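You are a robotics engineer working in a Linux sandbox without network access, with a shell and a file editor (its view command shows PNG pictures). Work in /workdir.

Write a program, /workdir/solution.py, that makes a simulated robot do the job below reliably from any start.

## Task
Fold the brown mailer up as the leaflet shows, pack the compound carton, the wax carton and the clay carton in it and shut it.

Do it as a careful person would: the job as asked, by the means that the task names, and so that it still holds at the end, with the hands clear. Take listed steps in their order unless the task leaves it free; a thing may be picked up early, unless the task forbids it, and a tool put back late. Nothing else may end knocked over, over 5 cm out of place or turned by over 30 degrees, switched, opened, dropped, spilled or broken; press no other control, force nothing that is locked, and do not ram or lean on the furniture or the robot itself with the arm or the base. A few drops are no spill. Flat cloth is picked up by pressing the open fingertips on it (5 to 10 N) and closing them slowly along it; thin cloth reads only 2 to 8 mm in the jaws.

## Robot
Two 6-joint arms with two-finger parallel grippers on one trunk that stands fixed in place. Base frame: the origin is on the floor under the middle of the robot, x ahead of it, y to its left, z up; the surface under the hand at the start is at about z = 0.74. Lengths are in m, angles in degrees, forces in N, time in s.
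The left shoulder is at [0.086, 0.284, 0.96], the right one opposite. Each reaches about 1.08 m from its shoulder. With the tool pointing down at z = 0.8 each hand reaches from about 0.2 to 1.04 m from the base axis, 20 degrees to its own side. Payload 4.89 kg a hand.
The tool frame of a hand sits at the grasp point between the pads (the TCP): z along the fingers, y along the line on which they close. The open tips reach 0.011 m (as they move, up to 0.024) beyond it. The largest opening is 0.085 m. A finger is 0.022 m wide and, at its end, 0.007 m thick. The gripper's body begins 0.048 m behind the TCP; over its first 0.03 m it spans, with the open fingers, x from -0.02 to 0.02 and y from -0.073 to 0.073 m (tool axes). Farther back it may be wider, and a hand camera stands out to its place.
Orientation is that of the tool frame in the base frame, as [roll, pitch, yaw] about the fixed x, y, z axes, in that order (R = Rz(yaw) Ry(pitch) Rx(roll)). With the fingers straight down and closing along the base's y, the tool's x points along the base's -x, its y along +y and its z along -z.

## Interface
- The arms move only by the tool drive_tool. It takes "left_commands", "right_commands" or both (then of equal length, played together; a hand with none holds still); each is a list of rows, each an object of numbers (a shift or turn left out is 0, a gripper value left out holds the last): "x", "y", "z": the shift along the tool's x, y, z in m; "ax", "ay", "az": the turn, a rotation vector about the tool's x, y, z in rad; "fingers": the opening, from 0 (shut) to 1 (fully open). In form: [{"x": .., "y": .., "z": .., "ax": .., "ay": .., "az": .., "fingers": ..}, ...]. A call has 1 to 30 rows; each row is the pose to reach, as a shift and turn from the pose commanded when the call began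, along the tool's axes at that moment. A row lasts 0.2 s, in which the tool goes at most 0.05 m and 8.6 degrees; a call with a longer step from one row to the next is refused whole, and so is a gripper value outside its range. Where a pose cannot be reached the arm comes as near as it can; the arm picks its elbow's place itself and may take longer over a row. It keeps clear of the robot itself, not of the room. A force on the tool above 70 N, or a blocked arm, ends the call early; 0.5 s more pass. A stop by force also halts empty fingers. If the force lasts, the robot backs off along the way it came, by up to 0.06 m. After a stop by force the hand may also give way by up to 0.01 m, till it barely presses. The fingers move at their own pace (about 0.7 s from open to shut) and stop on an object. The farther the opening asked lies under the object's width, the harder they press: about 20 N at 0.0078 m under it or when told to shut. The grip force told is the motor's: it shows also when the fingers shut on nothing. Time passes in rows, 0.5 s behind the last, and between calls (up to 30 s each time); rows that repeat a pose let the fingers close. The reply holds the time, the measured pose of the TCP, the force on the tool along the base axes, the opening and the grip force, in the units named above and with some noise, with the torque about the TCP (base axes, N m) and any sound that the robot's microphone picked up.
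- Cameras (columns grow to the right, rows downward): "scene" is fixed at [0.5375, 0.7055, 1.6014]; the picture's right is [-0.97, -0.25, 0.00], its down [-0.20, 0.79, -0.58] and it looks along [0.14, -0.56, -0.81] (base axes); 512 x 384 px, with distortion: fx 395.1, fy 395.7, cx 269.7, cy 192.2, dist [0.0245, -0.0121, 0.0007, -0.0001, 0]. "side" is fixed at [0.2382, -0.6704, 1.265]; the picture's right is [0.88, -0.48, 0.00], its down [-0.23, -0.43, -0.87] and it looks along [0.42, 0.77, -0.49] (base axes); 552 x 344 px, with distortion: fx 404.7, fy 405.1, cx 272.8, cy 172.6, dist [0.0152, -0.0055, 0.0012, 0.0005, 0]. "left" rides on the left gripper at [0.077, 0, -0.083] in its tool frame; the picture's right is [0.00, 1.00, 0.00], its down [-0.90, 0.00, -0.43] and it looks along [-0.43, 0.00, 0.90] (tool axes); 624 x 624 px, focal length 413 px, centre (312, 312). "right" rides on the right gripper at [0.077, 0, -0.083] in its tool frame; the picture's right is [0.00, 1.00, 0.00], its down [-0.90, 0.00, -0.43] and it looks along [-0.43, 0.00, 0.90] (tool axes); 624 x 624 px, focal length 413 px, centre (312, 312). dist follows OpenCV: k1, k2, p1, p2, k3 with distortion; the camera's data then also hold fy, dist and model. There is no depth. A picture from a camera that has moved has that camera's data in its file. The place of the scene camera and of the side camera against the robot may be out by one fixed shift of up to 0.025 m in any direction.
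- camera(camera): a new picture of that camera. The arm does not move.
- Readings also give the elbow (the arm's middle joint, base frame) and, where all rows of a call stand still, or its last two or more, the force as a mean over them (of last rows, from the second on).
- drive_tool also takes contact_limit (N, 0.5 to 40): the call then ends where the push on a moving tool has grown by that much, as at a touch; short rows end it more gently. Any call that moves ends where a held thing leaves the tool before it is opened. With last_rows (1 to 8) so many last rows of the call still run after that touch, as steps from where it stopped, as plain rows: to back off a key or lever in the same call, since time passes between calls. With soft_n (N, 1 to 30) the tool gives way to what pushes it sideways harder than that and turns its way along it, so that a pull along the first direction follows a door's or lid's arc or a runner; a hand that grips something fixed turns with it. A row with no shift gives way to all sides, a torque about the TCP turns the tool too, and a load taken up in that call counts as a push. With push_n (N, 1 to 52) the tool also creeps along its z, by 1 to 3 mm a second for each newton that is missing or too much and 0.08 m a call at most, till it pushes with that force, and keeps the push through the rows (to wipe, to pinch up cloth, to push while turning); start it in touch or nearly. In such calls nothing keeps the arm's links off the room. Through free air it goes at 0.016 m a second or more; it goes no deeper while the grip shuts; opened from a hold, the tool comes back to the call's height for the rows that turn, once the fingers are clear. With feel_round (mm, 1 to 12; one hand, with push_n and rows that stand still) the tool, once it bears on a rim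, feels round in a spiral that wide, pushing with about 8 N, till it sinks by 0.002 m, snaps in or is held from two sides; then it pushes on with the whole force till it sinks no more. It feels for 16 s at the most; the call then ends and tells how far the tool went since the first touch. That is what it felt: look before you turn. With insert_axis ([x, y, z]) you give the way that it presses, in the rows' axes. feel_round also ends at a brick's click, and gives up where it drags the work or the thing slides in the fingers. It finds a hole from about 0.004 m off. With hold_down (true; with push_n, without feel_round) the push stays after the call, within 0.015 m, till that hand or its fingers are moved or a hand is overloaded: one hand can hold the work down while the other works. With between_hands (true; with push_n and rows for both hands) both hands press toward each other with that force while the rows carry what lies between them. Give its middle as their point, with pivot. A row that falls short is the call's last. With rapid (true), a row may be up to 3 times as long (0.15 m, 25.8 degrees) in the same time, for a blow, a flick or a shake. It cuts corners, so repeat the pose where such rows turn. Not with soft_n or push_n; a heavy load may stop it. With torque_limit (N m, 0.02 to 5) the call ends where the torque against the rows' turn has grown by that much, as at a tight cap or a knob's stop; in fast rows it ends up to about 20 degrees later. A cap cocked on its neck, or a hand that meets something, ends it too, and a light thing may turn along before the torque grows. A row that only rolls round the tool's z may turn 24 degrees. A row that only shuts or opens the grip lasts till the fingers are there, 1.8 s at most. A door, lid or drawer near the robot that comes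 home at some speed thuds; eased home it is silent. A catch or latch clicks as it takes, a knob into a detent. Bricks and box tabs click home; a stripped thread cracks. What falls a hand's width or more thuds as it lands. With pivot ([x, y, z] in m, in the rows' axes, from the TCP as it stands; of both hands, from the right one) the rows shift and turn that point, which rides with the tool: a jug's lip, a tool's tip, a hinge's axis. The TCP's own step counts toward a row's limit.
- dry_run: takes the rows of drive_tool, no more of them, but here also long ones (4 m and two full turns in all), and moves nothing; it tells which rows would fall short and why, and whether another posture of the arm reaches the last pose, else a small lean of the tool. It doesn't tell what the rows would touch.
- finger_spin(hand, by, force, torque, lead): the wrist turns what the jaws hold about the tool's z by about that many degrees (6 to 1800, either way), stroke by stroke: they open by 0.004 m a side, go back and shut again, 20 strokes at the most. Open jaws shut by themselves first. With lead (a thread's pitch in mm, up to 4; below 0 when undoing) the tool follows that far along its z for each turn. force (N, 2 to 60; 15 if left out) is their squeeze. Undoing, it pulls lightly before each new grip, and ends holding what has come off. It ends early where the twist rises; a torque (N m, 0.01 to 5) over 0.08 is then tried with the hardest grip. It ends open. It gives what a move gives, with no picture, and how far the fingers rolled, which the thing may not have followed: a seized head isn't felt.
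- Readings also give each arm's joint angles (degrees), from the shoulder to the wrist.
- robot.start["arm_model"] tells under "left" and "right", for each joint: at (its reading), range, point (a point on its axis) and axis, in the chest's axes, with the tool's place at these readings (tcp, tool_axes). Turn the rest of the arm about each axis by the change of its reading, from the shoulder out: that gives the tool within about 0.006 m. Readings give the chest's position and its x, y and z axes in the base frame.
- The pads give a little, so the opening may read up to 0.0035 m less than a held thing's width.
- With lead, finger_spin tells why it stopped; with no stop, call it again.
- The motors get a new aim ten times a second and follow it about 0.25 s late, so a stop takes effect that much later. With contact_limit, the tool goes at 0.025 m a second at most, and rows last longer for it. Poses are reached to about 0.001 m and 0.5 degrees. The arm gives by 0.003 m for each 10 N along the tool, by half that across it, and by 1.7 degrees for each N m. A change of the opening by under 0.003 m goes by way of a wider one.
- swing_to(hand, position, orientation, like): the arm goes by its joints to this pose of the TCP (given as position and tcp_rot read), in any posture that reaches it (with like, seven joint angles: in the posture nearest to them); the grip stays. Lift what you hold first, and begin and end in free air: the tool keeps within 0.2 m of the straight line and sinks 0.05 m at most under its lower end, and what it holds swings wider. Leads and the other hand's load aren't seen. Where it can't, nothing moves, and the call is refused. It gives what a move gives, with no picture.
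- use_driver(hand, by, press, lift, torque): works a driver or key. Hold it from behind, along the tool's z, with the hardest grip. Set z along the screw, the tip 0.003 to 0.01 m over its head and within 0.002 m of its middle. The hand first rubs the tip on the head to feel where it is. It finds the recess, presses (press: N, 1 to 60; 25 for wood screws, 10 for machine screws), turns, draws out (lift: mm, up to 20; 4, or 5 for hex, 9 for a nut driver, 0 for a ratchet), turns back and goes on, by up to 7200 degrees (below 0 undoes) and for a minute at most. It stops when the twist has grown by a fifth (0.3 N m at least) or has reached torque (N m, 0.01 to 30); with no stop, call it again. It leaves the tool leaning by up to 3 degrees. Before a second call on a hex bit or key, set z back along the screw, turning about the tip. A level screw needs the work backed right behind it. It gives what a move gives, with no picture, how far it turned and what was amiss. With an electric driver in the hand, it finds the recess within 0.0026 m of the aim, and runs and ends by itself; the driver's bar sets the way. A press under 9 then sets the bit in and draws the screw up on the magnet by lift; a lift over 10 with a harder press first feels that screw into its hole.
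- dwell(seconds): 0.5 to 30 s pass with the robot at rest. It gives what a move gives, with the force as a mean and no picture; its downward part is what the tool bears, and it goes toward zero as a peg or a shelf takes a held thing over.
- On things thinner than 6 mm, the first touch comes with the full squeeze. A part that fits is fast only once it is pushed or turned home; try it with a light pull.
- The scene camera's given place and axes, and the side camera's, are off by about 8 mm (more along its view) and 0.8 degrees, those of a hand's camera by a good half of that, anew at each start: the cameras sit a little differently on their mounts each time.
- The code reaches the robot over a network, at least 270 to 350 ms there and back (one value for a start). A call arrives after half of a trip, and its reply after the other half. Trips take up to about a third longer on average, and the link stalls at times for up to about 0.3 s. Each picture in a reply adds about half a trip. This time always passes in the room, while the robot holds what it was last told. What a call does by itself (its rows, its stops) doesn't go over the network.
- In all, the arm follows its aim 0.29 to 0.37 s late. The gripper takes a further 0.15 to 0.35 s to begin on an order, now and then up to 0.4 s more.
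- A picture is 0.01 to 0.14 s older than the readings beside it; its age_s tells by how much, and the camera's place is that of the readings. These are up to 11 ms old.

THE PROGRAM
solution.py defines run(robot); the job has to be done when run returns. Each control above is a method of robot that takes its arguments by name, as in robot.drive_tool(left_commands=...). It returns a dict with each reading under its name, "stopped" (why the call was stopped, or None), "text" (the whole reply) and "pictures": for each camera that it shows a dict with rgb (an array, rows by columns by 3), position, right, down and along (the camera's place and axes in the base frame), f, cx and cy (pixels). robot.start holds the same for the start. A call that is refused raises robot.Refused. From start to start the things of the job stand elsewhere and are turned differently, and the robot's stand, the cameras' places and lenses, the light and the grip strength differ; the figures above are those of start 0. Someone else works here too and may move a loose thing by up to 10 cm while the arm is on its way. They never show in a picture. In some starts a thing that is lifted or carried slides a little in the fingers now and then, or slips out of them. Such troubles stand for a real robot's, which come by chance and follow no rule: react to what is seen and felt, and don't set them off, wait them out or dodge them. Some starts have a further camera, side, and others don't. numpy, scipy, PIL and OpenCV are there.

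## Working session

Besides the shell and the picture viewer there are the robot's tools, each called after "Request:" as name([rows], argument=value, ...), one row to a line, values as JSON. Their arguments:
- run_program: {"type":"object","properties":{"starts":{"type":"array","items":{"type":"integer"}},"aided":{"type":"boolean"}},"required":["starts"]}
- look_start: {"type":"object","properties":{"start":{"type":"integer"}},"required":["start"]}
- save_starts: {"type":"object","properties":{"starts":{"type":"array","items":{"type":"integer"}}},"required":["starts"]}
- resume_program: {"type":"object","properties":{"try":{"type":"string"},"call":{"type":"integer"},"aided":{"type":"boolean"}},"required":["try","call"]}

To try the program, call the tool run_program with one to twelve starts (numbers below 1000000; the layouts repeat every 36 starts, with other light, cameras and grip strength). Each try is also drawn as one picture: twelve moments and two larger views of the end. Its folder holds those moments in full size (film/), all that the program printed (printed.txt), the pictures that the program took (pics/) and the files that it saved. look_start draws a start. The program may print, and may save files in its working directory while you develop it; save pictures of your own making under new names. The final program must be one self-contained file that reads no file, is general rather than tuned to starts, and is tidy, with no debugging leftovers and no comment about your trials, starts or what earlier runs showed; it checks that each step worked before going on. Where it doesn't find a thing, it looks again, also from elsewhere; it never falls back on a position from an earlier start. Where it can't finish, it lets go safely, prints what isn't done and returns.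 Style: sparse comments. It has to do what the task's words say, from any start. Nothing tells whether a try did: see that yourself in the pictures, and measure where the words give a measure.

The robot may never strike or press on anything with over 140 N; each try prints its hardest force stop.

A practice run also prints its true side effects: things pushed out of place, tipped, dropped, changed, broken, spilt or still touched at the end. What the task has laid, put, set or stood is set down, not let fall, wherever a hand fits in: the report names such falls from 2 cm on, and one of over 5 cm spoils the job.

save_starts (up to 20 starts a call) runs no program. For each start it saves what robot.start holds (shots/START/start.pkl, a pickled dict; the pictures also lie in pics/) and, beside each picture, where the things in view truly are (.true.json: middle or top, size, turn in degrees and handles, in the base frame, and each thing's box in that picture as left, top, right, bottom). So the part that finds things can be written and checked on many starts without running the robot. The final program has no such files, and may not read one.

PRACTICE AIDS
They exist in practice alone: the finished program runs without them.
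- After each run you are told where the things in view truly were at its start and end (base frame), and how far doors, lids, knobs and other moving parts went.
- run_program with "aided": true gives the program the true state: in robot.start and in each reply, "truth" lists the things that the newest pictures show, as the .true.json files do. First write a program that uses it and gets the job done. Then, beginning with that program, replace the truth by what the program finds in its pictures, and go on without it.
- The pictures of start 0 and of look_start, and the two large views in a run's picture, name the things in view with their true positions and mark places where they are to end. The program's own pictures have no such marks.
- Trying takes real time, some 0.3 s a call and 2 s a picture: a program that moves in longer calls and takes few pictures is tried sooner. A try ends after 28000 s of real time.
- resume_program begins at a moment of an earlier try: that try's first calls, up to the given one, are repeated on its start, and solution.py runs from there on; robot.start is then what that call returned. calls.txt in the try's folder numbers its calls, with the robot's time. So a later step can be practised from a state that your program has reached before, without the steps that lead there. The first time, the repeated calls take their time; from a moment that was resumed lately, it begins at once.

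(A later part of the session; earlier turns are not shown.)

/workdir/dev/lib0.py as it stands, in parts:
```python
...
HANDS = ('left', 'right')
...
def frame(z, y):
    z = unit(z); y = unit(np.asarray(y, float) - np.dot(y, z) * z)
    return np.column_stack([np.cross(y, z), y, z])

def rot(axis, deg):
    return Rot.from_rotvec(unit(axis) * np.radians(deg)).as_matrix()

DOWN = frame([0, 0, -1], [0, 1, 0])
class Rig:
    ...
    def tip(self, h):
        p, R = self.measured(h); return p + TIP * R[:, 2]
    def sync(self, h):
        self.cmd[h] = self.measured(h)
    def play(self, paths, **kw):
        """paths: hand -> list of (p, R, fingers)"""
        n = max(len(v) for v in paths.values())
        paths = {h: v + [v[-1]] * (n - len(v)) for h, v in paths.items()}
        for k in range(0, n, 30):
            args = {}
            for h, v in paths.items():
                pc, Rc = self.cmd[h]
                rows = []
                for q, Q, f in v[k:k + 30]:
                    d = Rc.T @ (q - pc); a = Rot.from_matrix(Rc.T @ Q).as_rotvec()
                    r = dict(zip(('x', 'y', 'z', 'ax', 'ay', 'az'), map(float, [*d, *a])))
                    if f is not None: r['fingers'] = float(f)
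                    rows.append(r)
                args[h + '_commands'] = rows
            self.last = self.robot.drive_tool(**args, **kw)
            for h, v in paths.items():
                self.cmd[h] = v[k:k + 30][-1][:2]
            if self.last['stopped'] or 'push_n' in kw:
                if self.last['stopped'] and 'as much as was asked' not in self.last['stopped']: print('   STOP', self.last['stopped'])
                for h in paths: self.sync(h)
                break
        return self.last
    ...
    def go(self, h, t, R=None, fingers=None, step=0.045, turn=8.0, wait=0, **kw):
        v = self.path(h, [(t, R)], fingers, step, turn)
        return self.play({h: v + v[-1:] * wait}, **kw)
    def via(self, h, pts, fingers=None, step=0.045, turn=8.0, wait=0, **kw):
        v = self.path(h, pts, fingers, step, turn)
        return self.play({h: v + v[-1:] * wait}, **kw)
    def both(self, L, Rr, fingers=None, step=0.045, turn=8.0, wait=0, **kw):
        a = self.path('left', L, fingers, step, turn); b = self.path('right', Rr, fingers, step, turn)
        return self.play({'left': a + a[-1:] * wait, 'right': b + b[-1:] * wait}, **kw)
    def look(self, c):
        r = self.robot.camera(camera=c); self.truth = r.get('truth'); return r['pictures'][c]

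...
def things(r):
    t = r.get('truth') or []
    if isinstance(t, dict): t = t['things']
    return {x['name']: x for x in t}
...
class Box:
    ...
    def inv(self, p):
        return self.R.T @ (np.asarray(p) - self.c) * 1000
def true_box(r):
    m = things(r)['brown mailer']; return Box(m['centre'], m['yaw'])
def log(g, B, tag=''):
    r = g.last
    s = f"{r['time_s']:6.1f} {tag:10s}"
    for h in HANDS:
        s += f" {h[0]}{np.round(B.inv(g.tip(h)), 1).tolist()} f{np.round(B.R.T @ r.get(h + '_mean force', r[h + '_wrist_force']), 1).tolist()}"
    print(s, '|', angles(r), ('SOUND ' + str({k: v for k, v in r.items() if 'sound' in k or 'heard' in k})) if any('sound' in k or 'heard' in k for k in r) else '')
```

Request:
run_program(starts=[6,24,31,32], aided=true)

```text
start 6: the program ran to its end; ended at 23 s after 10 calls; force stops 0; side effects: parcel is still touched; picture: runs/006_start6/film.png
truly, at the start (base frame, m): brown mailer middle [0.666, 0.009, 0.741], turned -92.0 degrees; compound carton middle [0.612, 0.415, 0.749], turned 87.0 degrees; brown mailer inside top [0.67, 0.009, 0.743], turned -92.0 degrees; wax carton middle [0.636, -0.318, 0.748], turned -4.0 degrees; clay carton middle [0.819, -0.308, 0.748], turned -60.0 degrees; brown mailer left inner wall middle [0.673, 0.236, 0.741], turned to 0.0 degrees (shut 90.0, open 0.0); brown mailer left wall top middle [0.671, 0.196, 0.741], turned to 0.0 degrees (shut 90.0, open 0.0); brown mailer right inner wall middle [0.659, -0.218, 0.741], turned to 0.0 degrees (shut 90.0, open 0.0); brown mailer left outer wall middle [0.67, 0.155, 0.741], turned to 0.0 degrees (shut 90.0, open 0.0); brown mailer right wall top middle [0.66, -0.178, 0.741], turned to 0.0 degrees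 (shut 90.0, open 0.0); brown mailer left back ear middle [0.775, 0.142, 0.741], turned to 0.0 degrees (shut 90.0, open 0.0); brown mailer right outer wall middle [0.662, -0.137, 0.741], turned to 0.0 degrees (shut 90.0, open 0.0); brown mailer left front ear middle [0.565, 0.148, 0.741], turned to -0.0 degrees (shut 90.0, open 0.0); brown mailer right front ear middle [0.557, -0.124, 0.741], turned to -0.0 degrees (shut 90.0, open 0.0); brown mailer left lid wing middle [0.882, 0.128, 0.741], turned to 0.0 degrees (shut 90.0, open 0.0); brown mailer right back ear middle [0.767, -0.13, 0.741], turned to 0.0 degrees (shut 90.0, open 0.0)
truly, at the end (base frame, m): brown mailer middle [0.677, 0.009, 0.741], turned -90.0 degrees; compound carton middle [0.612, 0.415, 0.749], turned 87.0 degrees; brown mailer inside top [0.681, 0.009, 0.743], turned -90.0 degrees; wax carton middle [0.636, -0.318, 0.748], turned -4.0 degrees; clay carton middle [0.819, -0.308, 0.748], turned -60.0 degrees; brown mailer left outer wall middle [0.675, 0.155, 0.741], turned to 0.0 degrees (shut 90.0, open 0.0); brown mailer back wall middle [0.783, 0.01, 0.741], turned to 0.0 degrees (shut 90.0, open 0.0); brown mailer left back ear middle [0.781, 0.147, 0.742], turned to 0.0 degrees (shut 90.0, open 0.0); brown mailer left wall top middle [0.675, 0.196, 0.742], turned to -0.0 degrees (shut 90.0, open 0.0); brown mailer front wall middle [0.57, 0.008, 0.742], turned to 1.2 degrees (shut 90.0, open 0.0); brown mailer right front ear middle [0.573, -0.128, 0.742], turned to 0.0 degrees (shut 90.0, open 0.0); brown mailer left front ear middle [0.57, 0.145, 0.742], turned to 0.0 degrees (shut 90.0, open 0.0); brown mailer left inner wall middle [0.675, 0.236, 0.742], turned to -0.0 degrees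 (shut 90.0, open 0.0); brown mailer left lid wing middle [0.888, 0.137, 0.742], turned to 0.0 degrees (shut 90.0, open 0.0); brown mailer lid middle [0.888, 0.011, 0.741], turned to 0.0 degrees (shut 90.0, open 0.0); brown mailer right back ear middle [0.783, -0.126, 0.742], turned to 0.0 degrees (shut 90.0, open 0.0)
truly, parts that move: brown mailer left inner wall turns from 90 (shut) to 0 (open) degrees: 0 at the start, 0 to 0 on the way, -0 at the end; brown mailer left wall top turns from 90 (shut) to 0 (open) degrees: 0 at the start, 0 to 0 on the way, -0 at the end; brown mailer right inner wall turns from 90 (shut) to 0 (open) degrees: 0 at the start, 0 to 0 on the way, 0 at the end; brown mailer left outer wall turns from 90 (shut) to 0 (open) degrees: 0 at the start, 0 to 0 on the way, 0 at the end; brown mailer right wall top turns from 90 (shut) to 0 (open) degrees: 0 at the start, 0 to 0 on the way, 0 at the end; brown mailer left back ear turns from 90 (shut) to 0 (open) degrees: 0 at the start, 0 to 0 on the way, 0 at the end; brown mailer right outer wall turns from 90 (shut) to 0 (open) degrees: 0 at the start, 0 to 0 on the way, 0 at the end; brown mailer left front ear turns from 90 (shut) to 0 (open) degrees: -0 at the start, -0 to -0 on the way, 0 at the end
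   6.2 hold       l[-69.4, 45.1, 3.4] f[-2.2, -5.7, 18.1] r[60.2, -165.3, 5.0] f[-0.0, 0.1, -0.1] |  | [0.666, 0.009, 0.741] -92.0 t0 
   8.1 touch      l[-69.4, 45.1, 3.7] f[-0.2, 1.0, 1.1] r[60.3, -166.2, 0.7] f[-0.2, 0.7, -0.5] |  | [0.666, 0.009, 0.741] -92.0 t0 
  12.0 edge       l[-69.4, 45.5, 3.7] f[-0.3, 0.7, 2.2] r[60.7, -145.1, 1.3] f[0.6, -2.4, 0.3] |  | [0.674, 0.009, 0.741] -90.0 t0 
  13.6 pre        l[-69.6, 45.3, 3.7] f[-0.5, 0.1, 2.8] r[59.9, -142.8, 0.9] f[1.3, -2.4, 0.8] |  | [0.676, 0.01, 0.741] -90.0 t0 
  16.0 a10        l[-69.5, 45.3, 3.7] f[-0.3, 0.8, 3.4] r[60.2, -140.6, 11.3] f[-0.3, -0.0, -0.2] | F1 | [0.677, 0.009, 0.741] -90.0 t0 
  18.3 a25        l[-69.5, 45.3, 3.7] f[-0.0, 1.1, 2.7] r[60.6, -137.0, 28.1] f[0.2, -0.2, 0.0] | F1 | [0.677, 0.009, 0.741] -90.0 t0 
  20.8 a50        l[-69.5, 45.3, 3.7] f[-0.6, 0.6, 2.8] r[60.2, -120.7, 49.6] f[0.1, 0.2, 0.2] | F1 | [0.677, 0.009, 0.741] -90.0 t0 
  22.5 off        l[-69.5, 45.2, 3.7] f[-0.2, 0.7, 2.6] r[59.6, -168.8, 70.7] f[0.3, -0.5, 0.3] | F1 | [0.677, 0.009, 0.741] -90.0 t0

start 24: the program ran to its end; ended at 22 s after 10 calls; force stops 0; side effects: parcel is still touched; picture: runs/006_start24/film.png
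truly, at the start (base frame, m): brown mailer middle [0.674, -0.026, 0.741], turned -97.0 degrees; compound carton middle [0.665, 0.366, 0.749], turned -30.0 degrees; brown mailer inside top [0.678, -0.027, 0.743], turned -97.0 degrees; wax carton middle [0.658, -0.358, 0.748], turned 81.0 degrees; clay carton middle [0.763, -0.356, 0.748], turned 162.0 degrees; brown mailer left inner wall middle [0.703, 0.199, 0.741], turned to 0.0 degrees (shut 90.0, open 0.0); brown mailer left wall top middle [0.698, 0.159, 0.741], turned to 0.0 degrees (shut 90.0, open 0.0); brown mailer left outer wall middle [0.693, 0.119, 0.741], turned to 0.0 degrees (shut 90.0, open 0.0); brown mailer left front ear middle [0.587, 0.122, 0.741], turned to -0.0 degrees (shut 90.0, open 0.0); brown mailer left back ear middle [0.796, 0.096, 0.741], turned to 0.0 degrees (shut 90.0, open 0.0); brown mailer right inner wall middle [0.645, -0.252, 0.741], turned to 0.0 degrees (shut 90.0, open 0.0); brown mailer right wall top middle [0.65, -0.212, 0.741], turned to 0.0 degrees (shut 90.0, open 0.0); brown mailer left lid wing middle [0.901, 0.071, 0.741], turned to 0.0 degrees (shut 90.0, open 0.0); brown mailer front wall middle [0.569, -0.013, 0.741], turned to 0.0 degrees (shut 90.0, open 0.0); brown mailer right outer wall middle [0.655, -0.171, 0.741], turned to 0.0 degrees (shut 90.0, open 0.0); brown mailer back wall middle [0.78, -0.04, 0.741], turned to -0.0 degrees (shut 90.0, open 0.0)
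truly, at the end (base frame, m): brown mailer middle [0.676, -0.026, 0.741], turned -97.0 degrees; compound carton middle [0.665, 0.366, 0.749], turned -30.0 degrees; brown mailer inside top [0.68, -0.027, 0.743], turned -97.0 degrees; wax carton middle [0.658, -0.358, 0.748], turned 81.0 degrees; clay carton middle [0.763, -0.356, 0.748], turned 162.0 degrees; brown mailer left outer wall middle [0.695, 0.118, 0.742], turned to 0.0 degrees (shut 90.0, open 0.0); brown mailer left back ear middle [0.798, 0.096, 0.742], turned to 0.0 degrees (shut 90.0, open 0.0); brown mailer back wall middle [0.782, -0.04, 0.742], turned to 0.0 degrees (shut 90.0, open 0.0); brown mailer left wall top middle [0.7, 0.159, 0.742], turned to -0.0 degrees (shut 90.0, open 0.0); brown mailer front wall middle [0.571, -0.013, 0.742], turned to 0.0 degrees (shut 90.0, open 0.0); brown mailer right front ear middle [0.555, -0.149, 0.742], turned to 0.0 degrees (shut 90.0, open 0.0); brown mailer left front ear middle [0.589, 0.122, 0.742], turned to 0.0 degrees (shut 90.0, open 0.0); brown mailer left inner wall middle [0.705, 0.199, 0.742], turned to -0.0 degrees (shut 90.0, open 0.0); brown mailer left lid wing middle [0.903, 0.072, 0.742], turned to 0.0 degrees (shut 90.0, open 0.0); brown mailer lid middle [0.886, -0.053, 0.742], turned to -0.0 degrees (shut 90.0, open 0.0); brown mailer right outer wall middle [0.658, -0.171, 0.741], turned to -0.0 degrees (shut 90.0, open 0.0)
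truly, parts that move: brown mailer left inner wall turns from 90 (shut) to 0 (open) degrees: 0 at the start, 0 to 0 on the way, -0 at the end; brown mailer left wall top turns from 90 (shut) to 0 (open) degrees: 0 at the start, 0 to 0 on the way, -0 at the end; brown mailer left outer wall turns from 90 (shut) to 0 (open) degrees: 0 at the start, 0 to 0 on the way, 0 at the end; brown mailer left front ear turns from 90 (shut) to 0 (open) degrees: -0 at the start, -0 to -0 on the way, 0 at the end; brown mailer left back ear turns from 90 (shut) to 0 (open) degrees: 0 at the start, 0 to 0 on the way, 0 at the end; brown mailer right inner wall turns from 90 (shut) to 0 (open) degrees: 0 at the start, 0 to 0 on the way, 0 at the end; brown mailer right wall top turns from 90 (shut) to 0 (open) degrees: 0 at the start, 0 to 0 on the way, 0 at the end; brown mailer left lid wing turns from 90 (shut) to 0 (open) degrees: 0 at the start, 0 to 0 on the way, 0 at the end
   6.3 hold       l[-70.0, 45.0, 3.5] f[-0.5, -4.5, 19.2] r[60.0, -165.7, 8.2] f[-0.1, -0.0, -0.0] |  | [0.674, -0.026, 0.741] -97.0 t0 
   8.3 touch      l[-70.0, 45.1, 3.8] f[-1.0, 0.4, 0.6] r[59.9, -165.9, 0.6] f[-0.2, 0.1, 0.8] |  | [0.674, -0.026, 0.741] -97.0 t0 
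  10.7 edge       l[-69.9, 45.0, 3.8] f[0.4, -0.8, -0.4] r[60.8, -155.6, 1.0] f[1.0, -0.5, 0.1] |  | [0.675, -0.026, 0.741] -97.0 t0 
  12.3 pre        l[-69.9, 45.1, 3.9] f[-0.2, 0.1, -0.1] r[60.0, -152.9, 0.8] f[0.1, -0.7, 0.5] |  | [0.676, -0.026, 0.742] -97.0 t0 
  14.7 a10        l[-69.9, 45.1, 3.9] f[0.4, 0.1, 0.1] r[59.8, -151.8, 12.5] f[0.3, -0.1, 0.1] |  | [0.676, -0.026, 0.741] -97.0 t0 
  17.1 a25        l[-69.9, 45.1, 3.9] f[0.0, -0.1, 0.2] r[59.3, -146.2, 31.1] f[-0.0, -0.0, 0.3] |  | [0.676, -0.026, 0.741] -97.0 t0 
  19.6 a50        l[-69.9, 45.1, 3.9] f[-0.1, -0.1, -0.0] r[60.1, -127.2, 55.5] f[-0.0, 0.1, -0.0] |  | [0.676, -0.026, 0.741] -97.0 t0 
  21.3 off        l[-69.8, 44.9, 3.9] f[-0.3, -0.5, 0.2] r[60.0, -172.0, 69.6] f[0.5, -0.1, -0.0] |  | [0.676, -0.026, 0.741] -97.0 t0

start 31: the program ran to its end; ended at 23 s after 10 calls; force stops 0; side effects: none; picture: runs/006_start31/film.png
truly, at the start (base frame, m): brown mailer middle [0.686, -0.014, 0.741], turned -95.0 degrees; compound carton middle [0.577, 0.313, 0.749], turned 167.0 degrees; brown mailer inside top [0.69, -0.014, 0.743], turned -95.0 degrees; wax carton middle [0.805, -0.256, 0.748], turned 79.0 degrees; clay carton middle [0.788, -0.42, 0.748], turned 65.0 degrees; brown mailer left front ear middle [0.592, 0.13, 0.741], turned to -0.0 degrees (shut 90.0, open 0.0); brown mailer left wall top middle [0.701, 0.172, 0.741], turned to 0.0 degrees (shut 90.0, open 0.0); brown mailer left outer wall middle [0.698, 0.131, 0.741], turned to 0.0 degrees (shut 90.0, open 0.0); brown mailer left inner wall middle [0.704, 0.212, 0.741], turned to 0.0 degrees (shut 90.0, open 0.0); brown mailer right inner wall middle [0.668, -0.241, 0.741], turned to 0.0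 degrees (shut 90.0, open 0.0); brown mailer front wall middle [0.58, -0.006, 0.741], turned to 0.0 degrees (shut 90.0, open 0.0); brown mailer right wall top middle [0.671, -0.2, 0.741], turned to 0.0 degrees (shut 90.0, open 0.0); brown mailer right front ear middle [0.57, -0.141, 0.741], turned to -0.0 degrees (shut 90.0, open 0.0); brown mailer right outer wall middle [0.674, -0.16, 0.741], turned to 0.0 degrees (shut 90.0, open 0.0); brown mailer left back ear middle [0.802, 0.113, 0.741], turned to 0.0 degrees (shut 90.0, open 0.0); brown mailer right back ear middle [0.78, -0.159, 0.741], turned to 0.0 degrees (shut 90.0, open 0.0)
truly, at the end (base frame, m): brown mailer middle [0.702, -0.015, 0.741], turned -93.0 degrees; compound carton middle [0.577, 0.313, 0.749], turned 167.0 degrees; brown mailer inside top [0.706, -0.015, 0.743], turned -93.0 degrees; wax carton middle [0.805, -0.256, 0.748], turned 79.0 degrees; clay carton middle [0.788, -0.42, 0.748], turned 65.0 degrees; brown mailer left outer wall middle [0.709, 0.131, 0.742], turned to 0.0 degrees (shut 90.0, open 0.0); brown mailer left back ear middle [0.814, 0.116, 0.742], turned to 0.0 degrees (shut 90.0, open 0.0); brown mailer back wall middle [0.808, -0.02, 0.741], turned to -0.0 degrees (shut 90.0, open 0.0); brown mailer left wall top middle [0.711, 0.172, 0.742], turned to -0.0 degrees (shut 90.0, open 0.0); brown mailer front wall middle [0.595, -0.009, 0.742], turned to 0.5 degrees (shut 90.0, open 0.0); brown mailer right front ear middle [0.589, -0.145, 0.742], turned to 0.0 degrees (shut 90.0, open 0.0); brown mailer left front ear middle [0.604, 0.127, 0.742], turned to 0.0 degrees (shut 90.0, open 0.0); brown mailer left inner wall middle [0.713, 0.212, 0.742], turned to -0.0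 degrees (shut 90.0, open 0.0); brown mailer left lid wing middle [0.92, 0.1, 0.742], turned to 0.0 degrees (shut 90.0, open 0.0); brown mailer lid middle [0.913, -0.026, 0.742], turned to 0.0 degrees (shut 90.0, open 0.0); brown mailer right outer wall middle [0.694, -0.16, 0.742], turned to 0.0 degrees (shut 90.0, open 0.0)
truly, parts that move: brown mailer left front ear turns from 90 (shut) to 0 (open) degrees: -0 at the start, -0 to -0 on the way, 0 at the end; brown mailer left wall top turns from 90 (shut) to 0 (open) degrees: 0 at the start, 0 to 0 on the way, -0 at the end; brown mailer left outer wall turns from 90 (shut) to 0 (open) degrees: 0 at the start, 0 to 0 on the way, 0 at the end; brown mailer left inner wall turns from 90 (shut) to 0 (open) degrees: 0 at the start, 0 to 0 on the way, -0 at the end; brown mailer right inner wall turns from 90 (shut) to 0 (open) degrees: 0 at the start, 0 to 0 on the way, 0 at the end; brown mailer front wall turns from 90 (shut) to 0 (open) degrees: 0 at the start, 0 to 0.5 on the way, 0.5 at the end; brown mailer right wall top turns from 90 (shut) to 0 (open) degrees: 0 at the start, 0 to 0 on the way, -0 at the end; brown mailer right front ear turns from 90 (shut) to 0 (open) degrees: -0 at the start, -0 to -0 on the way, 0 at the end
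   6.3 hold       l[-69.6, 44.7, 3.2] f[-2.3, -5.2, 17.8] r[61.1, -165.1, 5.8] f[0.2, 0.2, 0.3] |  | [0.686, -0.014, 0.741] -95.0 t0 
   8.2 touch      l[-69.6, 44.7, 3.5] f[-0.7, -0.3, 2.1] r[59.7, -165.0, 0.6] f[-1.0, -0.8, 2.0] |  | [0.686, -0.014, 0.741] -95.0 t0 
  12.0 edge       l[-69.5, 44.7, 3.6] f[-0.1, 0.4, -0.6] r[60.9, -148.0, 0.8] f[0.2, -0.2, -0.3] |  | [0.692, -0.014, 0.741] -94.0 t0 
  13.7 pre        l[-69.6, 44.7, 3.6] f[0.1, -0.1, 0.1] r[60.4, -141.9, 0.7] f[-0.1, -0.2, 0.5] |  | [0.697, -0.015, 0.741] -93.0 t0 
  16.1 a10        l[-69.5, 44.7, 3.6] f[0.4, -0.0, 0.1] r[59.8, -128.7, 11.6] f[-0.0, 0.4, 0.3] |  | [0.702, -0.015, 0.742] -93.0 t0 
  18.5 a25        l[-69.5, 44.7, 3.6] f[0.1, -0.1, 0.1] r[60.3, -121.7, 26.9] f[-0.1, -0.0, 0.1] |  | [0.702, -0.015, 0.742] -93.0 t0 
  20.9 a50        l[-69.6, 44.8, 3.6] f[0.2, -0.0, 0.0] r[59.2, -106.2, 49.0] f[0.2, 0.3, 0.0] |  | [0.702, -0.015, 0.742] -93.0 t0 
  22.8 off        l[-69.4, 44.6, 3.6] f[0.1, -0.0, -0.1] r[60.4, -169.9, 69.5] f[-0.0, -0.9, 0.2] |  | [0.702, -0.015, 0.741] -93.0 t0

start 32: the program ran to its end; ended at 23 s after 10 calls; force stops 0; side effects: parcel is still touched; picture: runs/006_start32/film.png
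truly, at the start (base frame, m): brown mailer middle [0.663, -0.042, 0.741], turned -94.0 degrees; compound carton middle [0.757, 0.351, 0.749], turned -55.0 degrees; brown mailer inside top [0.667, -0.042, 0.743], turned -94.0 degrees; wax carton middle [0.542, -0.486, 0.748], turned 155.0 degrees; clay carton middle [0.827, -0.293, 0.748], turned 174.0 degrees; brown mailer left inner wall middle [0.68, 0.185, 0.741], turned to 0.0 degrees (shut 90.0, open 0.0); brown mailer left wall top middle [0.677, 0.145, 0.741], turned to 0.0 degrees (shut 90.0, open 0.0); brown mailer left front ear middle [0.568, 0.102, 0.741], turned to -0.0 degrees (shut 90.0, open 0.0); brown mailer left outer wall middle [0.674, 0.104, 0.741], turned to 0.0 degrees (shut 90.0, open 0.0); brown mailer right inner wall middle [0.645, -0.268, 0.741], turned to 0.0 degrees (shut 90.0, open 0.0); brown mailer left back ear middle [0.778, 0.086, 0.741], turned to 0.0 degrees (shut 90.0, open 0.0); brown mailer right wall top middle [0.648, -0.228, 0.741], turned to 0.0 degrees (shut 90.0, open 0.0); brown mailer right outer wall middle [0.652, -0.187, 0.741], turned to 0.0 degrees (shut 90.0, open 0.0); brown mailer front wall middle [0.557, -0.034, 0.741], turned to 0.0 degrees (shut 90.0, open 0.0); brown mailer right front ear middle [0.547, -0.17, 0.741], turned to -0.0 degrees (shut 90.0, open 0.0); brown mailer right back ear middle [0.757, -0.186, 0.741], turned to 0.0 degrees (shut 90.0, open 0.0)
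truly, at the end (base frame, m): brown mailer middle [0.668, -0.042, 0.741], turned -94.0 degrees; compound carton middle [0.757, 0.351, 0.749], turned -55.0 degrees; brown mailer inside top [0.672, -0.042, 0.743], turned -94.0 degrees; wax carton middle [0.542, -0.486, 0.748], turned 155.0 degrees; clay carton middle [0.827, -0.293, 0.748], turned 174.0 degrees; brown mailer left outer wall middle [0.677, 0.104, 0.742], turned to 0.0 degrees (shut 90.0, open 0.0); brown mailer left back ear middle [0.781, 0.087, 0.742], turned to 0.0 degrees (shut 90.0, open 0.0); brown mailer back wall middle [0.774, -0.049, 0.741], turned to -0.0 degrees (shut 90.0, open 0.0); brown mailer left wall top middle [0.68, 0.145, 0.742], turned to -0.0 degrees (shut 90.0, open 0.0); brown mailer front wall middle [0.562, -0.035, 0.741], turned to 0.0 degrees (shut 90.0, open 0.0); brown mailer right front ear middle [0.554, -0.171, 0.742], turned to 0.0 degrees (shut 90.0, open 0.0); brown mailer left front ear middle [0.571, 0.101, 0.742], turned to 0.0 degrees (shut 90.0, open 0.0); brown mailer left inner wall middle [0.682, 0.185, 0.742], turned to -0.0 degrees (shut 90.0, open 0.0); brown mailer left lid wing middle [0.888, 0.07, 0.742], turned to 0.0 degrees (shut 90.0, open 0.0); brown mailer lid middle [0.879, -0.055, 0.741], turned to -0.0 degrees (shut 90.0, open 0.0); brown mailer right outer wall middle [0.658, -0.188, 0.741], turned to -0.0 degrees (shut 90.0, open 0.0)
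truly, parts that move: brown mailer left inner wall turns from 90 (shut) to 0 (open) degrees: 0 at the start, 0 to 0 on the way, -0 at the end; brown mailer left wall top turns from 90 (shut) to 0 (open) degrees: 0 at the start, 0 to 0 on the way, -0 at the end; brown mailer left front ear turns from 90 (shut) to 0 (open) degrees: -0 at the start, -0 to -0 on the way, 0 at the end; brown mailer left outer wall turns from 90 (shut) to 0 (open) degrees: 0 at the start, 0 to 0 on the way, 0 at the end; brown mailer right inner wall turns from 90 (shut) to 0 (open) degrees: 0 at the start, 0 to 0 on the way, 0 at the end; brown mailer left back ear turns from 90 (shut) to 0 (open) degrees: 0 at the start, 0 to 0 on the way, 0 at the end; brown mailer right wall top turns from 90 (shut) to 0 (open) degrees: 0 at the start, 0 to 0 on the way, 0 at the end; brown mailer right outer wall turns from 90 (shut) to 0 (open) degrees: 0 at the start, 0 to 0 on the way, -0 at the end
   6.6 hold       l[-69.8, 44.8, 3.3] f[-2.5, -6.0, 19.7] r[60.5, -164.6, 5.3] f[0.2, 0.0, -0.1] |  | [0.663, -0.042, 0.741] -94.0 t0 
   8.5 touch      l[-69.8, 44.8, 3.6] f[-0.1, -0.0, 1.5] r[59.5, -165.0, 0.7] f[-0.4, 0.2, 0.5] |  | [0.663, -0.042, 0.741] -94.0 t0 
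  12.3 edge       l[-69.9, 44.8, 3.6] f[-0.6, -0.3, 0.9] r[60.5, -147.1, 0.5] f[0.5, 0.2, 0.4] |  | [0.667, -0.042, 0.741] -94.0 t0 
  13.9 pre        l[-69.9, 44.8, 3.7] f[0.3, -0.3, 0.1] r[60.4, -145.0, 0.8] f[0.1, -0.3, -0.0] |  | [0.668, -0.042, 0.741] -94.0 t0 
  16.3 a10        l[-69.9, 44.8, 3.7] f[0.0, -0.2, 0.3] r[59.7, -143.9, 13.3] f[-0.1, -0.2, 0.0] |  | [0.668, -0.042, 0.741] -94.0 t0 
  18.7 a25        l[-69.9, 44.8, 3.7] f[-0.1, -0.2, 0.2] r[59.9, -139.0, 29.5] f[0.0, -0.3, 0.0] |  | [0.668, -0.042, 0.741] -94.0 t0 
  21.1 a50        l[-69.9, 44.8, 3.7] f[-0.0, -0.1, 0.0] r[60.4, -120.0, 53.0] f[-0.1, 0.1, 0.3] |  | [0.668, -0.042, 0.741] -94.0 t0 
  22.9 off        l[-69.8, 44.7, 3.7] f[-0.2, 0.3, -0.1] r[61.7, -170.4, 70.0] f[-0.0, -0.9, 0.1] |  | [0.668, -0.042, 0.741] -94.0 t0
```

```bash
cd /workdir
python3 - <<'EOF'
s=open('/workdir/dev/lib0.py').read()
s=s.replace("for h in paths: self.sync(h)","for h in (HANDS if self.last['stopped'] else paths): self.sync(h)")
open('/workdir/dev/lib0.py','w').write(s)
EOF
cat > dev/e1.py <<'EOF'

def run(robot):
    g = Rig(robot)
    B = true_box(robot.start)
    g.both([(B(-50, 45, 30), DOWN)], [(B(50, -175, 30), DOWN)], fingers=0)
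    g.go('left', B(-50, 45, 4), wait=1)
    g.go('left', g.tip('left'), wait=7, push_n=35, hold_down=True); log(g, B, 'hold')
    for V in range(4):
        B = true_box(g.last)
        half = 0.011 if V != 3 else 0.007
        def lean(t, side=0):
            return B.R @ rot([0,1,0], side) @ rot([1,0,0], t) @ frame([0,0,-1],[-1,0,0] if V != 3 else [0,-1,0])
        def at(r, a, t, X=50, z0=1.5):
            R = lean(t)
            a = np.radians(a)
            return B(X, -69 - r*np.cos(a), z0 + r*np.sin(a)) + half*(R[:,0] if V != 3 else R[:,1]), R
        g.via('right', [(B(50, -165, 20), lean(0)), (B(50, -162, 3), lean(0))], wait=1)
        g.go('right', B(50, -162, -10), step=0.0015, contact_limit=3)
        zt = B.inv(g.tip('right'))[2]
        g.go('right', B(50, -145, zt + 0.2), step=0.0015, contact_limit=4); log(g, B, 'edge')
        y0 = B.inv(g.tip('right'))[1]
        pre = [2, 3.5, 0, 3][V]
        r0 = -(y0 + half*1000) - 69 - pre
        kw = {}
        if V == 2: kw = dict(push_n=8, insert_axis=[-1, 0, 0])
        g.go('right', *at(r0, 0, 0, z0=zt + 0.2), wait=2, **kw); log(g, B, 'pre')
        if V == 2: r0 = -(B.inv(g.tip('right'))[1] + 11) - 69
        for a0, a1 in [(0, 8), (8, 20), (20, 50)]:
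            g.via('right', [at(r0, a, 0, z0=zt + 0.2) for a in np.linspace(a0, a1, 5)[1:]], step=0.02, wait=1, **kw); log(g, B, f'a{a1}')
            if things(g.last)['brown mailer front wall']['now'] < 3: break
        g.go('right', B(50, -170, 60), lean(0), wait=1); log(g, B, 'off')
        if things(g.last)['brown mailer front wall']['now'] > 3: break
EOF
cat dev/lib0.py dev/e1.py > solution.py
```

```text
(no output)
```

Request:
run_program(starts=[6], aided=true)

```text
start 6: the program ran to its end; ended at 57 s after 29 calls; force stops 0; side effects: parcel is still touched; picture: runs/007_start6/film.png
truly, at the start (base frame, m): brown mailer middle [0.666, 0.009, 0.741], turned -92.0 degrees; compound carton middle [0.612, 0.415, 0.749], turned 87.0 degrees; brown mailer inside top [0.67, 0.009, 0.743], turned -92.0 degrees; wax carton middle [0.636, -0.318, 0.748], turned -4.0 degrees; clay carton middle [0.819, -0.308, 0.748], turned -60.0 degrees; brown mailer left inner wall middle [0.673, 0.236, 0.741], turned to 0.0 degrees (shut 90.0, open 0.0); brown mailer left wall top middle [0.671, 0.196, 0.741], turned to 0.0 degrees (shut 90.0, open 0.0); brown mailer right inner wall middle [0.659, -0.218, 0.741], turned to 0.0 degrees (shut 90.0, open 0.0); brown mailer left outer wall middle [0.67, 0.155, 0.741], turned to 0.0 degrees (shut 90.0, open 0.0); brown mailer right wall top middle [0.66, -0.178, 0.741], turned to 0.0 degrees (shut 90.0, open 0.0); brown mailer left back ear middle [0.775, 0.142, 0.741], turned to 0.0 degrees (shut 90.0, open 0.0); brown mailer right outer wall middle [0.662, -0.137, 0.741], turned to 0.0 degrees (shut 90.0, open 0.0); brown mailer left front ear middle [0.565, 0.148, 0.741], turned to -0.0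 degrees (shut 90.0, open 0.0); brown mailer right front ear middle [0.557, -0.124, 0.741], turned to -0.0 degrees (shut 90.0, open 0.0); brown mailer left lid wing middle [0.882, 0.128, 0.741], turned to 0.0 degrees (shut 90.0, open 0.0); brown mailer right back ear middle [0.767, -0.13, 0.741], turned to 0.0 degrees (shut 90.0, open 0.0)
truly, at the end (base frame, m): brown mailer middle [0.668, 0.008, 0.741], turned -91.0 degrees; compound carton middle [0.612, 0.415, 0.749], turned 87.0 degrees; brown mailer inside top [0.672, 0.008, 0.743], turned -91.0 degrees; wax carton middle [0.636, -0.318, 0.748], turned -4.0 degrees; clay carton middle [0.819, -0.308, 0.748], turned -60.0 degrees; brown mailer back wall middle [0.775, 0.006, 0.741], turned to 0.0 degrees (shut 90.0, open 0.0); brown mailer left back ear middle [0.776, 0.142, 0.742], turned to 0.0 degrees (shut 90.0, open 0.0); brown mailer left outer wall middle [0.671, 0.154, 0.742], turned to 0.0 degrees (shut 90.0, open 0.0); brown mailer front wall middle [0.562, 0.01, 0.742], turned to -0.0 degrees (shut 90.0, open 0.0); brown mailer right front ear middle [0.56, -0.126, 0.742], turned to -0.0 degrees (shut 90.0, open 0.0); brown mailer left wall top middle [0.672, 0.195, 0.742], turned to -0.0 degrees (shut 90.0, open 0.0); brown mailer lid middle [0.88, 0.004, 0.742], turned to -0.0 degrees (shut 90.0, open 0.0); brown mailer left front ear middle [0.566, 0.146, 0.742], turned to 0.0 degrees (shut 90.0, open 0.0); brown mailer left lid wing middle [0.883, 0.129, 0.742], turned to 0.0 degrees (shut 90.0, open 0.0); brown mailer left inner wall middle [0.673, 0.235, 0.742], turned to -0.0 degrees (shut 90.0, open 0.0); brown mailer right back ear middle [0.771, -0.131, 0.742], turned to 0.0 degrees (shut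 90.0, open 0.0)
truly, parts that move: brown mailer left inner wall turns from 90 (shut) to 0 (open) degrees: 0 at the start, 0 to 0 on the way, -0 at the end; brown mailer left wall top turns from 90 (shut) to 0 (open) degrees: 0 at the start, 0 to 0 on the way, -0 at the end; brown mailer right inner wall turns from 90 (shut) to 0 (open) degrees: 0 at the start, 0 to 0 on the way, 0 at the end; brown mailer left outer wall turns from 90 (shut) to 0 (open) degrees: 0 at the start, 0 to 0 on the way, 0 at the end; brown mailer right wall top turns from 90 (shut) to 0 (open) degrees: 0 at the start, 0 to 0 on the way, 0 at the end; brown mailer left back ear turns from 90 (shut) to 0 (open) degrees: 0 at the start, 0 to 0 on the way, 0 at the end; brown mailer right outer wall turns from 90 (shut) to 0 (open) degrees: 0 at the start, 0 to 0 on the way, 0 at the end; brown mailer left front ear turns from 90 (shut) to 0 (open) degrees: -0 at the start, -0 to -0 on the way, 0 at the end
176.0, 28.5] f[0.1, 0.2, 0.0] |  | [0.666, 0.009, 0.741] -92.0 t0 
  13.0 edge       l[-48.9, 45.4, 3.3] f[-5.5, -7.9, 33.9] r[50.2, -154.4, 0.7] f[-0.4, -0.3, 1.2] |  | [0.666, 0.009, 0.741] -92.0 t0 
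  14.6 pre        l[-48.9, 45.5, 3.3] f[-5.6, -8.2, 32.6] r[50.1, -154.4, 0.7] f[-0.2, -3.0, 2.1] |  | [0.666, 0.009, 0.741] -92.0 t0 
  16.6 a8         l[-48.4, 45.9, 3.3] f[-4.0, -7.1, 35.2] r[50.5, -153.2, 9.6] f[0.2, -3.1, 1.2] | F5 | [0.667, 0.009, 0.741] -92.0 t0 
  18.5 a20        l[-48.4, 46.0, 3.3] f[-3.6, -6.9, 34.4] r[49.8, -147.6, 25.2] f[0.3, -0.1, 0.2] |  | [0.667, 0.009, 0.741] -92.0 t0 
  19.9 off        l[-48.4, 46.0, 3.3] f[-4.6, -7.7, 34.7] r[51.4, -169.9, 59.4] f[0.6, -0.1, -0.1] |  | [0.667, 0.009, 0.741] -92.0 t0 
  24.6 edge       l[-48.3, 45.1, 3.3] f[-3.8, -7.6, 34.5] r[50.3, -160.9, 0.6] f[0.7, 0.5, 1.7] |  | [0.667, 0.008, 0.741] -92.0 t0 
  26.2 pre        l[-48.3, 45.2, 3.3] f[-3.5, -6.9, 34.5] r[50.0, -158.0, 0.7] f[0.5, -0.1, 0.3] |  | [0.667, 0.008, 0.741] -92.0 t0 
  28.2 a8         l[-48.3, 45.2, 3.3] f[-2.6, -7.7, 34.8] r[49.2, -156.3, 12.0] f[-0.0, 0.2, 0.0] |  | [0.667, 0.008, 0.741] -92.0 t0 
  29.8 off        l[-48.3, 45.2, 3.3] f[-3.2, -6.1, 33.9] r[48.3, -169.7, 58.7] f[0.2, -0.7, -0.4] |  | [0.667, 0.008, 0.741] -92.0 t0 
  35.3 edge       l[-49.2, 45.3, 3.3] f[-3.9, -6.3, 34.4] r[49.5, -154.1, 1.1] f[-1.0, -0.7, 0.5] |  | [0.667, 0.008, 0.741] -92.0 t0 
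  36.9 pre        l[-49.2, 45.6, 3.3] f[-3.0, -5.4, 33.8] r[49.9, -153.7, 0.7] f[0.1, -5.8, 1.0] |  | [0.668, 0.008, 0.741] -91.0 t0 
  38.9 a8         l[-49.1, 46.0, 3.3] f[-2.6, -5.2, 34.2] r[50.5, -152.6, 10.3] f[0.6, -5.3, -0.8] | F7 | [0.668, 0.008, 0.741] -91.0 t0 
  40.8 a20        l[-49.1, 46.0, 3.1] f[-3.4, -4.2, 33.4] r[49.0, -144.7, 27.1] f[0.6, -1.1, -1.1] |  | [0.668, 0.008, 0.741] -91.0 t0 
  43.1 off        l[-49.0, 46.0, 3.1] f[-1.9, -5.4, 34.5] r[50.3, -171.7, 59.9] f[0.5, -0.4, 0.1] |  | [0.668, 0.008, 0.741] -91.0 t0 
  51.2 edge       l[-48.2, 46.0, 3.1] f[-2.9, -3.5, 34.2] r[50.3, -159.7, 0.7] f[0.4, 1.0, 2.2] |  | [0.668, 0.008, 0.741] -91.0 t0 
  52.8 pre        l[-48.2, 46.0, 3.1] f[-2.6, -4.5, 34.0] r[49.8, -156.5, 1.2] f[-0.0, -0.2, 0.2] |  | [0.668, 0.008, 0.741] -91.0 t0 
  54.7 a8         l[-48.2, 46.0, 3.1] f[-2.4, -3.2, 33.8] r[50.2, -155.9, 12.8] f[-0.9, -0.2, -0.3] |  | [0.668, 0.008, 0.741] -91.0 t0 
  56.4 off        l[-48.1, 46.0, 3.1] f[-2.5, -4.7, 33.8] r[49.9, -170.0, 60.0] f[0.0, -0.2, 0.5] |  | [0.668, 0.008, 0.741] -91.0 t0
```

```bash
cd /workdir; d=$(ls -d runs/* | tail -1); head -n -16 $d/printed.txt | cut -c1-170
```

```text
   6.5 hold       l[-49.1, 45.0, 3.3] f[-5.9, -8.9, 29.7] r[50.1, -176.0, 28.5] f[0.1, 0.2, 0.0] |  | [0.666, 0.009, 0.741] -92.0 t0 
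  13.0 edge       l[-48.9, 45.4, 3.3] f[-5.5, -7.9, 33.9] r[50.2, -154.4, 0.7] f[-0.4, -0.3, 1.2] |  | [0.666, 0.009, 0.741] -92.0 t0 
  14.6 pre        l[-48.9, 45.5, 3.3] f[-5.6, -8.2, 32.6] r[50.1, -154.4, 0.7] f[-0.2, -3.0, 2.1] |  | [0.666, 0.009, 0.741] -92.0 t0 
```

```bash
cd /workdir; cat > dev/e1.py <<'EOF'

def run(robot):
    g = Rig(robot)
    B = true_box(robot.start)
    F = lambda: things(g.last)['brown mailer front wall']['now']
    g.both([(B(-20, 50, 30), DOWN)], [(B(50, -175, 30), DOWN)], fingers=0)
    g.go('left', B(-20, 50, 4), wait=1)
    g.go('left', g.tip('left'), wait=7, push_n=45, hold_down=True); log(g, B, 'hold')
    def lean(t, side=0):
        return B.R @ rot([0,1,0], side) @ rot([1,0,0], t) @ frame([0,0,-1],[-1,0,0])
    def at(r, a, t, X=40, z0=1.5, side=0):
        R = lean(t, side)
        a = np.radians(a)
        return B(X, -69 - r*np.cos(a), z0 + r*np.sin(a)) + 0.011*R[:,0], R
    for N in (11, 16):
        B = true_box(g.last)
        g.via('right', [(B(40, -165, 20), lean(0)), (B(40, -158, 3), lean(0))], wait=1)
        g.go('right', B(40, -158, -10), step=0.0015, contact_limit=3)
        zt = B.inv(g.tip('right'))[2]
        g.go('right', B(40, -156, zt + 0.2), wait=6, push_n=N, insert_axis=[-1, 0, 0]); log(g, B, 'pre')
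        for a0, a1 in [(0, 6), (6, 12), (12, 18), (18, 26), (26, 36), (36, 50)]:
            t0 = g.tip('right')
            pts = [(t0 + at(75, a, 0)[0] - at(75, a0, 0)[0], lean(0)) for a in np.linspace(a0, a1, 3)[1:]]
            am = np.radians((a0+a1)/2)
            g.via('right', pts, step=0.02, wait=3, push_n=N, insert_axis=[-np.cos(am), 0, np.sin(am)]); log(g, B, f'a{a1}')
            if F() < 3: break
        g.go('right', B(40, -175, 60), lean(0), wait=1); log(g, B, 'off')
        if F() > 8: break
    else:
        return
    g.via('right', [(B(40, -175, 15), lean(25)), at(78, 5, 25, side=15)], step=0.02)
    g.via('right', [at(60, 20, 25, side=15)], step=0.005)
    for top in [70, 90, 110, 130, 145]:
        g.via('right', [at(60, a, 25 if a<90 else 25 + (a-90)*0.2, side=15) for a in list(range(max(20, top - 48), top, 8)) + [top]], step=0.02, wait=4); log(g, B, f'top{top}')
        g.via('right', [at(60, a, 25 if a<90 else 25 + (a-90)*0.2, side=15) for a in range(top, max(20, top - 57), -8)], step=0.02, wait=2); log(g, B, f'back')
    g.go('right', B(60, -200, 80), lean(0)); log(g, B, 'off')
    g.last = robot.dwell(seconds=10); log(g, B, 'dwell')
    g.look('side')
EOF
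cat dev/lib0.py dev/e1.py > solution.py
```

```text
(no output)
```

Request:
run_program(starts=[6], aided=true)

```text
start 6: the program ran to its end; ended at 75 s after 28 calls; force stops 0; side effects: parcel is still touched; picture: runs/008_start6/film.png
truly, at the start (base frame, m): brown mailer middle [0.666, 0.009, 0.741], turned -92.0 degrees; compound carton middle [0.612, 0.415, 0.749], turned 87.0 degrees; brown mailer inside top [0.67, 0.009, 0.743], turned -92.0 degrees; wax carton middle [0.636, -0.318, 0.748], turned -4.0 degrees; clay carton middle [0.819, -0.308, 0.748], turned -60.0 degrees; brown mailer left inner wall middle [0.673, 0.236, 0.741], turned to 0.0 degrees (shut 90.0, open 0.0); brown mailer left wall top middle [0.671, 0.196, 0.741], turned to 0.0 degrees (shut 90.0, open 0.0); brown mailer right inner wall middle [0.659, -0.218, 0.741], turned to 0.0 degrees (shut 90.0, open 0.0); brown mailer left outer wall middle [0.67, 0.155, 0.741], turned to 0.0 degrees (shut 90.0, open 0.0); brown mailer right wall top middle [0.66, -0.178, 0.741], turned to 0.0 degrees (shut 90.0, open 0.0); brown mailer left back ear middle [0.775, 0.142, 0.741], turned to 0.0 degrees (shut 90.0, open 0.0); brown mailer right outer wall middle [0.662, -0.137, 0.741], turned to 0.0 degrees (shut 90.0, open 0.0); brown mailer left front ear middle [0.565, 0.148, 0.741], turned to -0.0 degrees (shut 90.0, open 0.0); brown mailer right front ear middle [0.557, -0.124, 0.741], turned to -0.0 degrees (shut 90.0, open 0.0); brown mailer left lid wing middle [0.882, 0.128, 0.741], turned to 0.0 degrees (shut 90.0, open 0.0); brown mailer right back ear middle [0.767, -0.13, 0.741], turned to 0.0 degrees (shut 90.0, open 0.0)
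truly, at the end (base frame, m): brown mailer middle [0.67, 0.008, 0.741], turned -91.0 degrees; compound carton middle [0.612, 0.415, 0.749], turned 87.0 degrees; brown mailer inside top [0.674, 0.008, 0.743], turned -91.0 degrees; wax carton middle [0.636, -0.318, 0.748], turned -4.0 degrees; clay carton middle [0.819, -0.308, 0.748], turned -60.0 degrees; brown mailer back wall middle [0.777, 0.005, 0.741], turned to 0.0 degrees (shut 90.0, open 0.0); brown mailer front wall middle [0.593, 0.01, 0.778], turned to 77.7 degrees (shut 90.0, open 0.0); brown mailer left back ear middle [0.779, 0.141, 0.742], turned to 0.1 degrees (shut 90.0, open 0.0); brown mailer left outer wall middle [0.674, 0.154, 0.742], turned to 0.0 degrees (shut 90.0, open 0.0); brown mailer right front ear middle [0.59, -0.127, 0.777], turned to -0.9 degrees (shut 90.0, open 0.0); brown mailer lid middle [0.882, 0.002, 0.742], turned to -0.0 degrees (shut 90.0, open 0.0); brown mailer right back ear middle [0.772, -0.131, 0.742], turned to 0.0 degrees (shut 90.0, open 0.0); brown mailer right outer wall middle [0.667, -0.138, 0.742], turned to 0.0 degrees (shut 90.0, open 0.0); brown mailer left front ear middle [0.597, 0.146, 0.777], turned to -0.9 degrees (shut 90.0, open 0.0); brown mailer left wall top middle [0.675, 0.195, 0.742], turned to -0.0 degrees (shut 90.0, open 0.0); brown mailer left lid wing middle [0.886, 0.128, 0.741], turned to 0.0 degrees (shut 90.0, open 0.0)
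truly, parts that move: brown mailer left inner wall turns from 90 (shut) to 0 (open) degrees: 0 at the start, 0 to 0 on the way, 0 at the end; brown mailer left wall top turns from 90 (shut) to 0 (open) degrees: 0 at the start, 0 to 0 on the way, -0 at the end; brown mailer right inner wall turns from 90 (shut) to 0 (open) degrees: 0 at the start, 0 to 0 on the way, 0 at the end; brown mailer left outer wall turns from 90 (shut) to 0 (open) degrees: 0 at the start, 0 to 0.1 on the way, 0 at the end; brown mailer right wall top turns from 90 (shut) to 0 (open) degrees: 0 at the start, 0 to 0 on the way, -0 at the end; brown mailer left back ear turns from 90 (shut) to 0 (open) degrees: 0 at the start, 0 to 0.1 on the way, 0.1 at the end; brown mailer right outer wall turns from 90 (shut) to 0 (open) degrees: 0 at the start, 0 to 0 on the way, 0 at the end; brown mailer left front ear turns from 90 (shut) to 0 (open) degrees: -0 at the start, -14.8 to -0 on the way, -0.9 at the end
3.6, 3.0] f[-4.6, -4.5, 43.4] r[41.3, -149.6, 14.7] f[3.4, -11.5, -0.9] | F11 | [0.669, 0.008, 0.741] -92.0 t0 
  19.1 a18        l[-18.1, 53.8, 3.0] f[-4.0, -4.2, 43.1] r[41.3, -147.8, 22.0] f[2.7, -11.3, -0.7] | F17 | [0.67, 0.008, 0.741] -92.0 t0 
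  21.1 a26        l[-18.0, 54.0, 3.0] f[-4.0, -3.6, 42.9] r[41.2, -143.9, 32.7] f[3.1, -11.0, 0.7] | F25 | [0.67, 0.008, 0.741] -92.0 t0 
  23.0 a36        l[-18.0, 54.1, 3.0] f[-4.0, -2.8, 42.5] r[41.1, -136.9, 44.7] f[1.8, -11.0, 3.5] | F36 | [0.67, 0.008, 0.741] -92.0 t0 
  25.0 a50        l[-18.0, 54.2, 3.0] f[-4.0, -2.9, 42.8] r[41.0, -123.2, 59.7] f[2.2, -8.9, 5.7] | F51 | [0.67, 0.008, 0.741] -91.0 t0 
  26.6 off        l[-18.0, 54.2, 3.0] f[-4.9, -2.7, 43.7] r[39.1, -173.6, 58.7] f[0.2, 0.1, -0.5] | F22 | [0.67, 0.008, 0.741] -91.0 t0 
  34.0 top70      l[-17.9, 54.4, 3.0] f[-3.8, -3.0, 43.0] r[38.1, -97.6, 50.7] f[0.3, -3.0, -3.0] | F68 | [0.67, 0.008, 0.741] -91.0 t0 
  36.8 back       l[-17.9, 54.4, 3.0] f[-3.8, -3.4, 43.4] r[38.6, -132.3, 17.9] f[0.1, 0.2, -0.1] | F34 | [0.67, 0.008, 0.741] -91.0 t0 
  40.2 top90      l[-17.9, 54.4, 3.0] f[-3.6, -2.8, 43.0] r[38.6, -76.5, 56.6] f[-1.1, -3.0, -0.7] | F89 | [0.67, 0.008, 0.741] -91.0 t0 
  43.2 back       l[-17.7, 54.3, 3.0] f[-3.5, -3.1, 43.1] r[38.4, -125.9, 29.2] f[-0.1, -0.1, -0.0] | F46 | [0.67, 0.008, 0.741] -91.0 t0 
  46.6 top110     l[-17.6, 54.3, 3.0] f[-3.6, -2.9, 43.0] r[38.4, -55.5, 52.6] f[-0.2, -3.9, -0.6] | F110 | [0.67, 0.008, 0.741] -91.0 t0 
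  49.5 back       l[-17.6, 54.3, 3.0] f[-3.4, -2.6, 43.2] r[38.2, -112.0, 43.3] f[-0.1, 0.0, 0.3] | F57 | [0.67, 0.008, 0.741] -91.0 t0 
  52.8 top130     l[-17.6, 54.3, 3.0] f[-3.1, -2.4, 42.6] r[38.9, -37.6, 42.9] f[-0.0, -1.2, 3.2] | F130 | [0.67, 0.008, 0.741] -91.0 t0 
  55.8 back       l[-17.6, 54.3, 3.0] f[-3.7, -2.4, 43.1] r[38.1, -94.0, 53.1] f[0.3, -0.4, 0.1] | F73 | [0.67, 0.008, 0.741] -91.0 t0 
  59.1 top145     l[-17.6, 54.4, 3.0] f[-3.2, -2.1, 43.7] r[38.1, -28.3, 32.4] f[2.6, -8.3, 6.4] | F142 lfe-15 rfe-15 | [0.67, 0.008, 0.741] -91.0 t0 
  62.1 back       l[-17.6, 54.4, 3.0] f[-3.8, -2.7, 45.2] r[38.0, -78.6, 55.6] f[-0.1, -0.9, 0.0] | F88 lfe-1 rfe-1 | [0.67, 0.008, 0.741] -91.0 t0 
  63.8 off        l[-17.5, 54.4, 3.0] f[-3.6, -2.7, 45.7] r[57.9, -197.6, 78.7] f[0.2, 0.1, -0.9] | F78 lfe-1 rfe-1 | [0.67, 0.008, 0.741] -91.0 t0 
  74.6 dwell      l[-17.5, 54.5, 3.0] f[-3.7, -2.7, 44.9] r[57.7, -197.2, 78.8] f[-0.0, 0.0, 0.1] | F78 lfe-1 rfe-1 | [0.67, 0.008, 0.741] -91.0 t0
```

```bash
cd /workdir; d=$(ls -d runs/* | tail -1); head -n -16 $d/printed.txt | cut -c1-170
```

```text
   6.6 hold       l[-18.9, 50.3, 3.2] f[-5.6, -11.2, 36.4] r[50.3, -176.1, 29.1] f[-0.2, -0.0, -0.0] |  | [0.666, 0.009, 0.741] -92.0 t0 
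  13.1 pre        l[-18.2, 52.4, 2.9] f[-4.6, -8.4, 44.3] r[41.1, -152.5, 0.7] f[1.7, -9.5, 3.5] |  | [0.668, 0.008, 0.741] -92.0 t0 
  15.1 a6         l[-18.4, 53.2, 3.0] f[-4.6, -6.1, 44.0] r[41.0, -151.4, 7.2] f[2.8, -10.7, -0.4] | F5 | [0.669, 0.008, 0.741] -92.0 t0 
  17.1 a12        l[-18.4, 53.6, 3.0] f[-4.6, -4.5, 43.4] r[41.3, -149.6, 14.7] f[3.4, -11.5, -0.9] | F11 | [0.669, 0.008, 0.741] -92.0 t0 
  19.1 a18        l[-18.1, 53.8, 3.0] f[-4.0, -4.2, 43.1] r[41.3, -147.8, 22.0] f[2.7, -11.3, -0.7] | F17 | [0.67, 0.008, 0.741] -92.0 t0 
```

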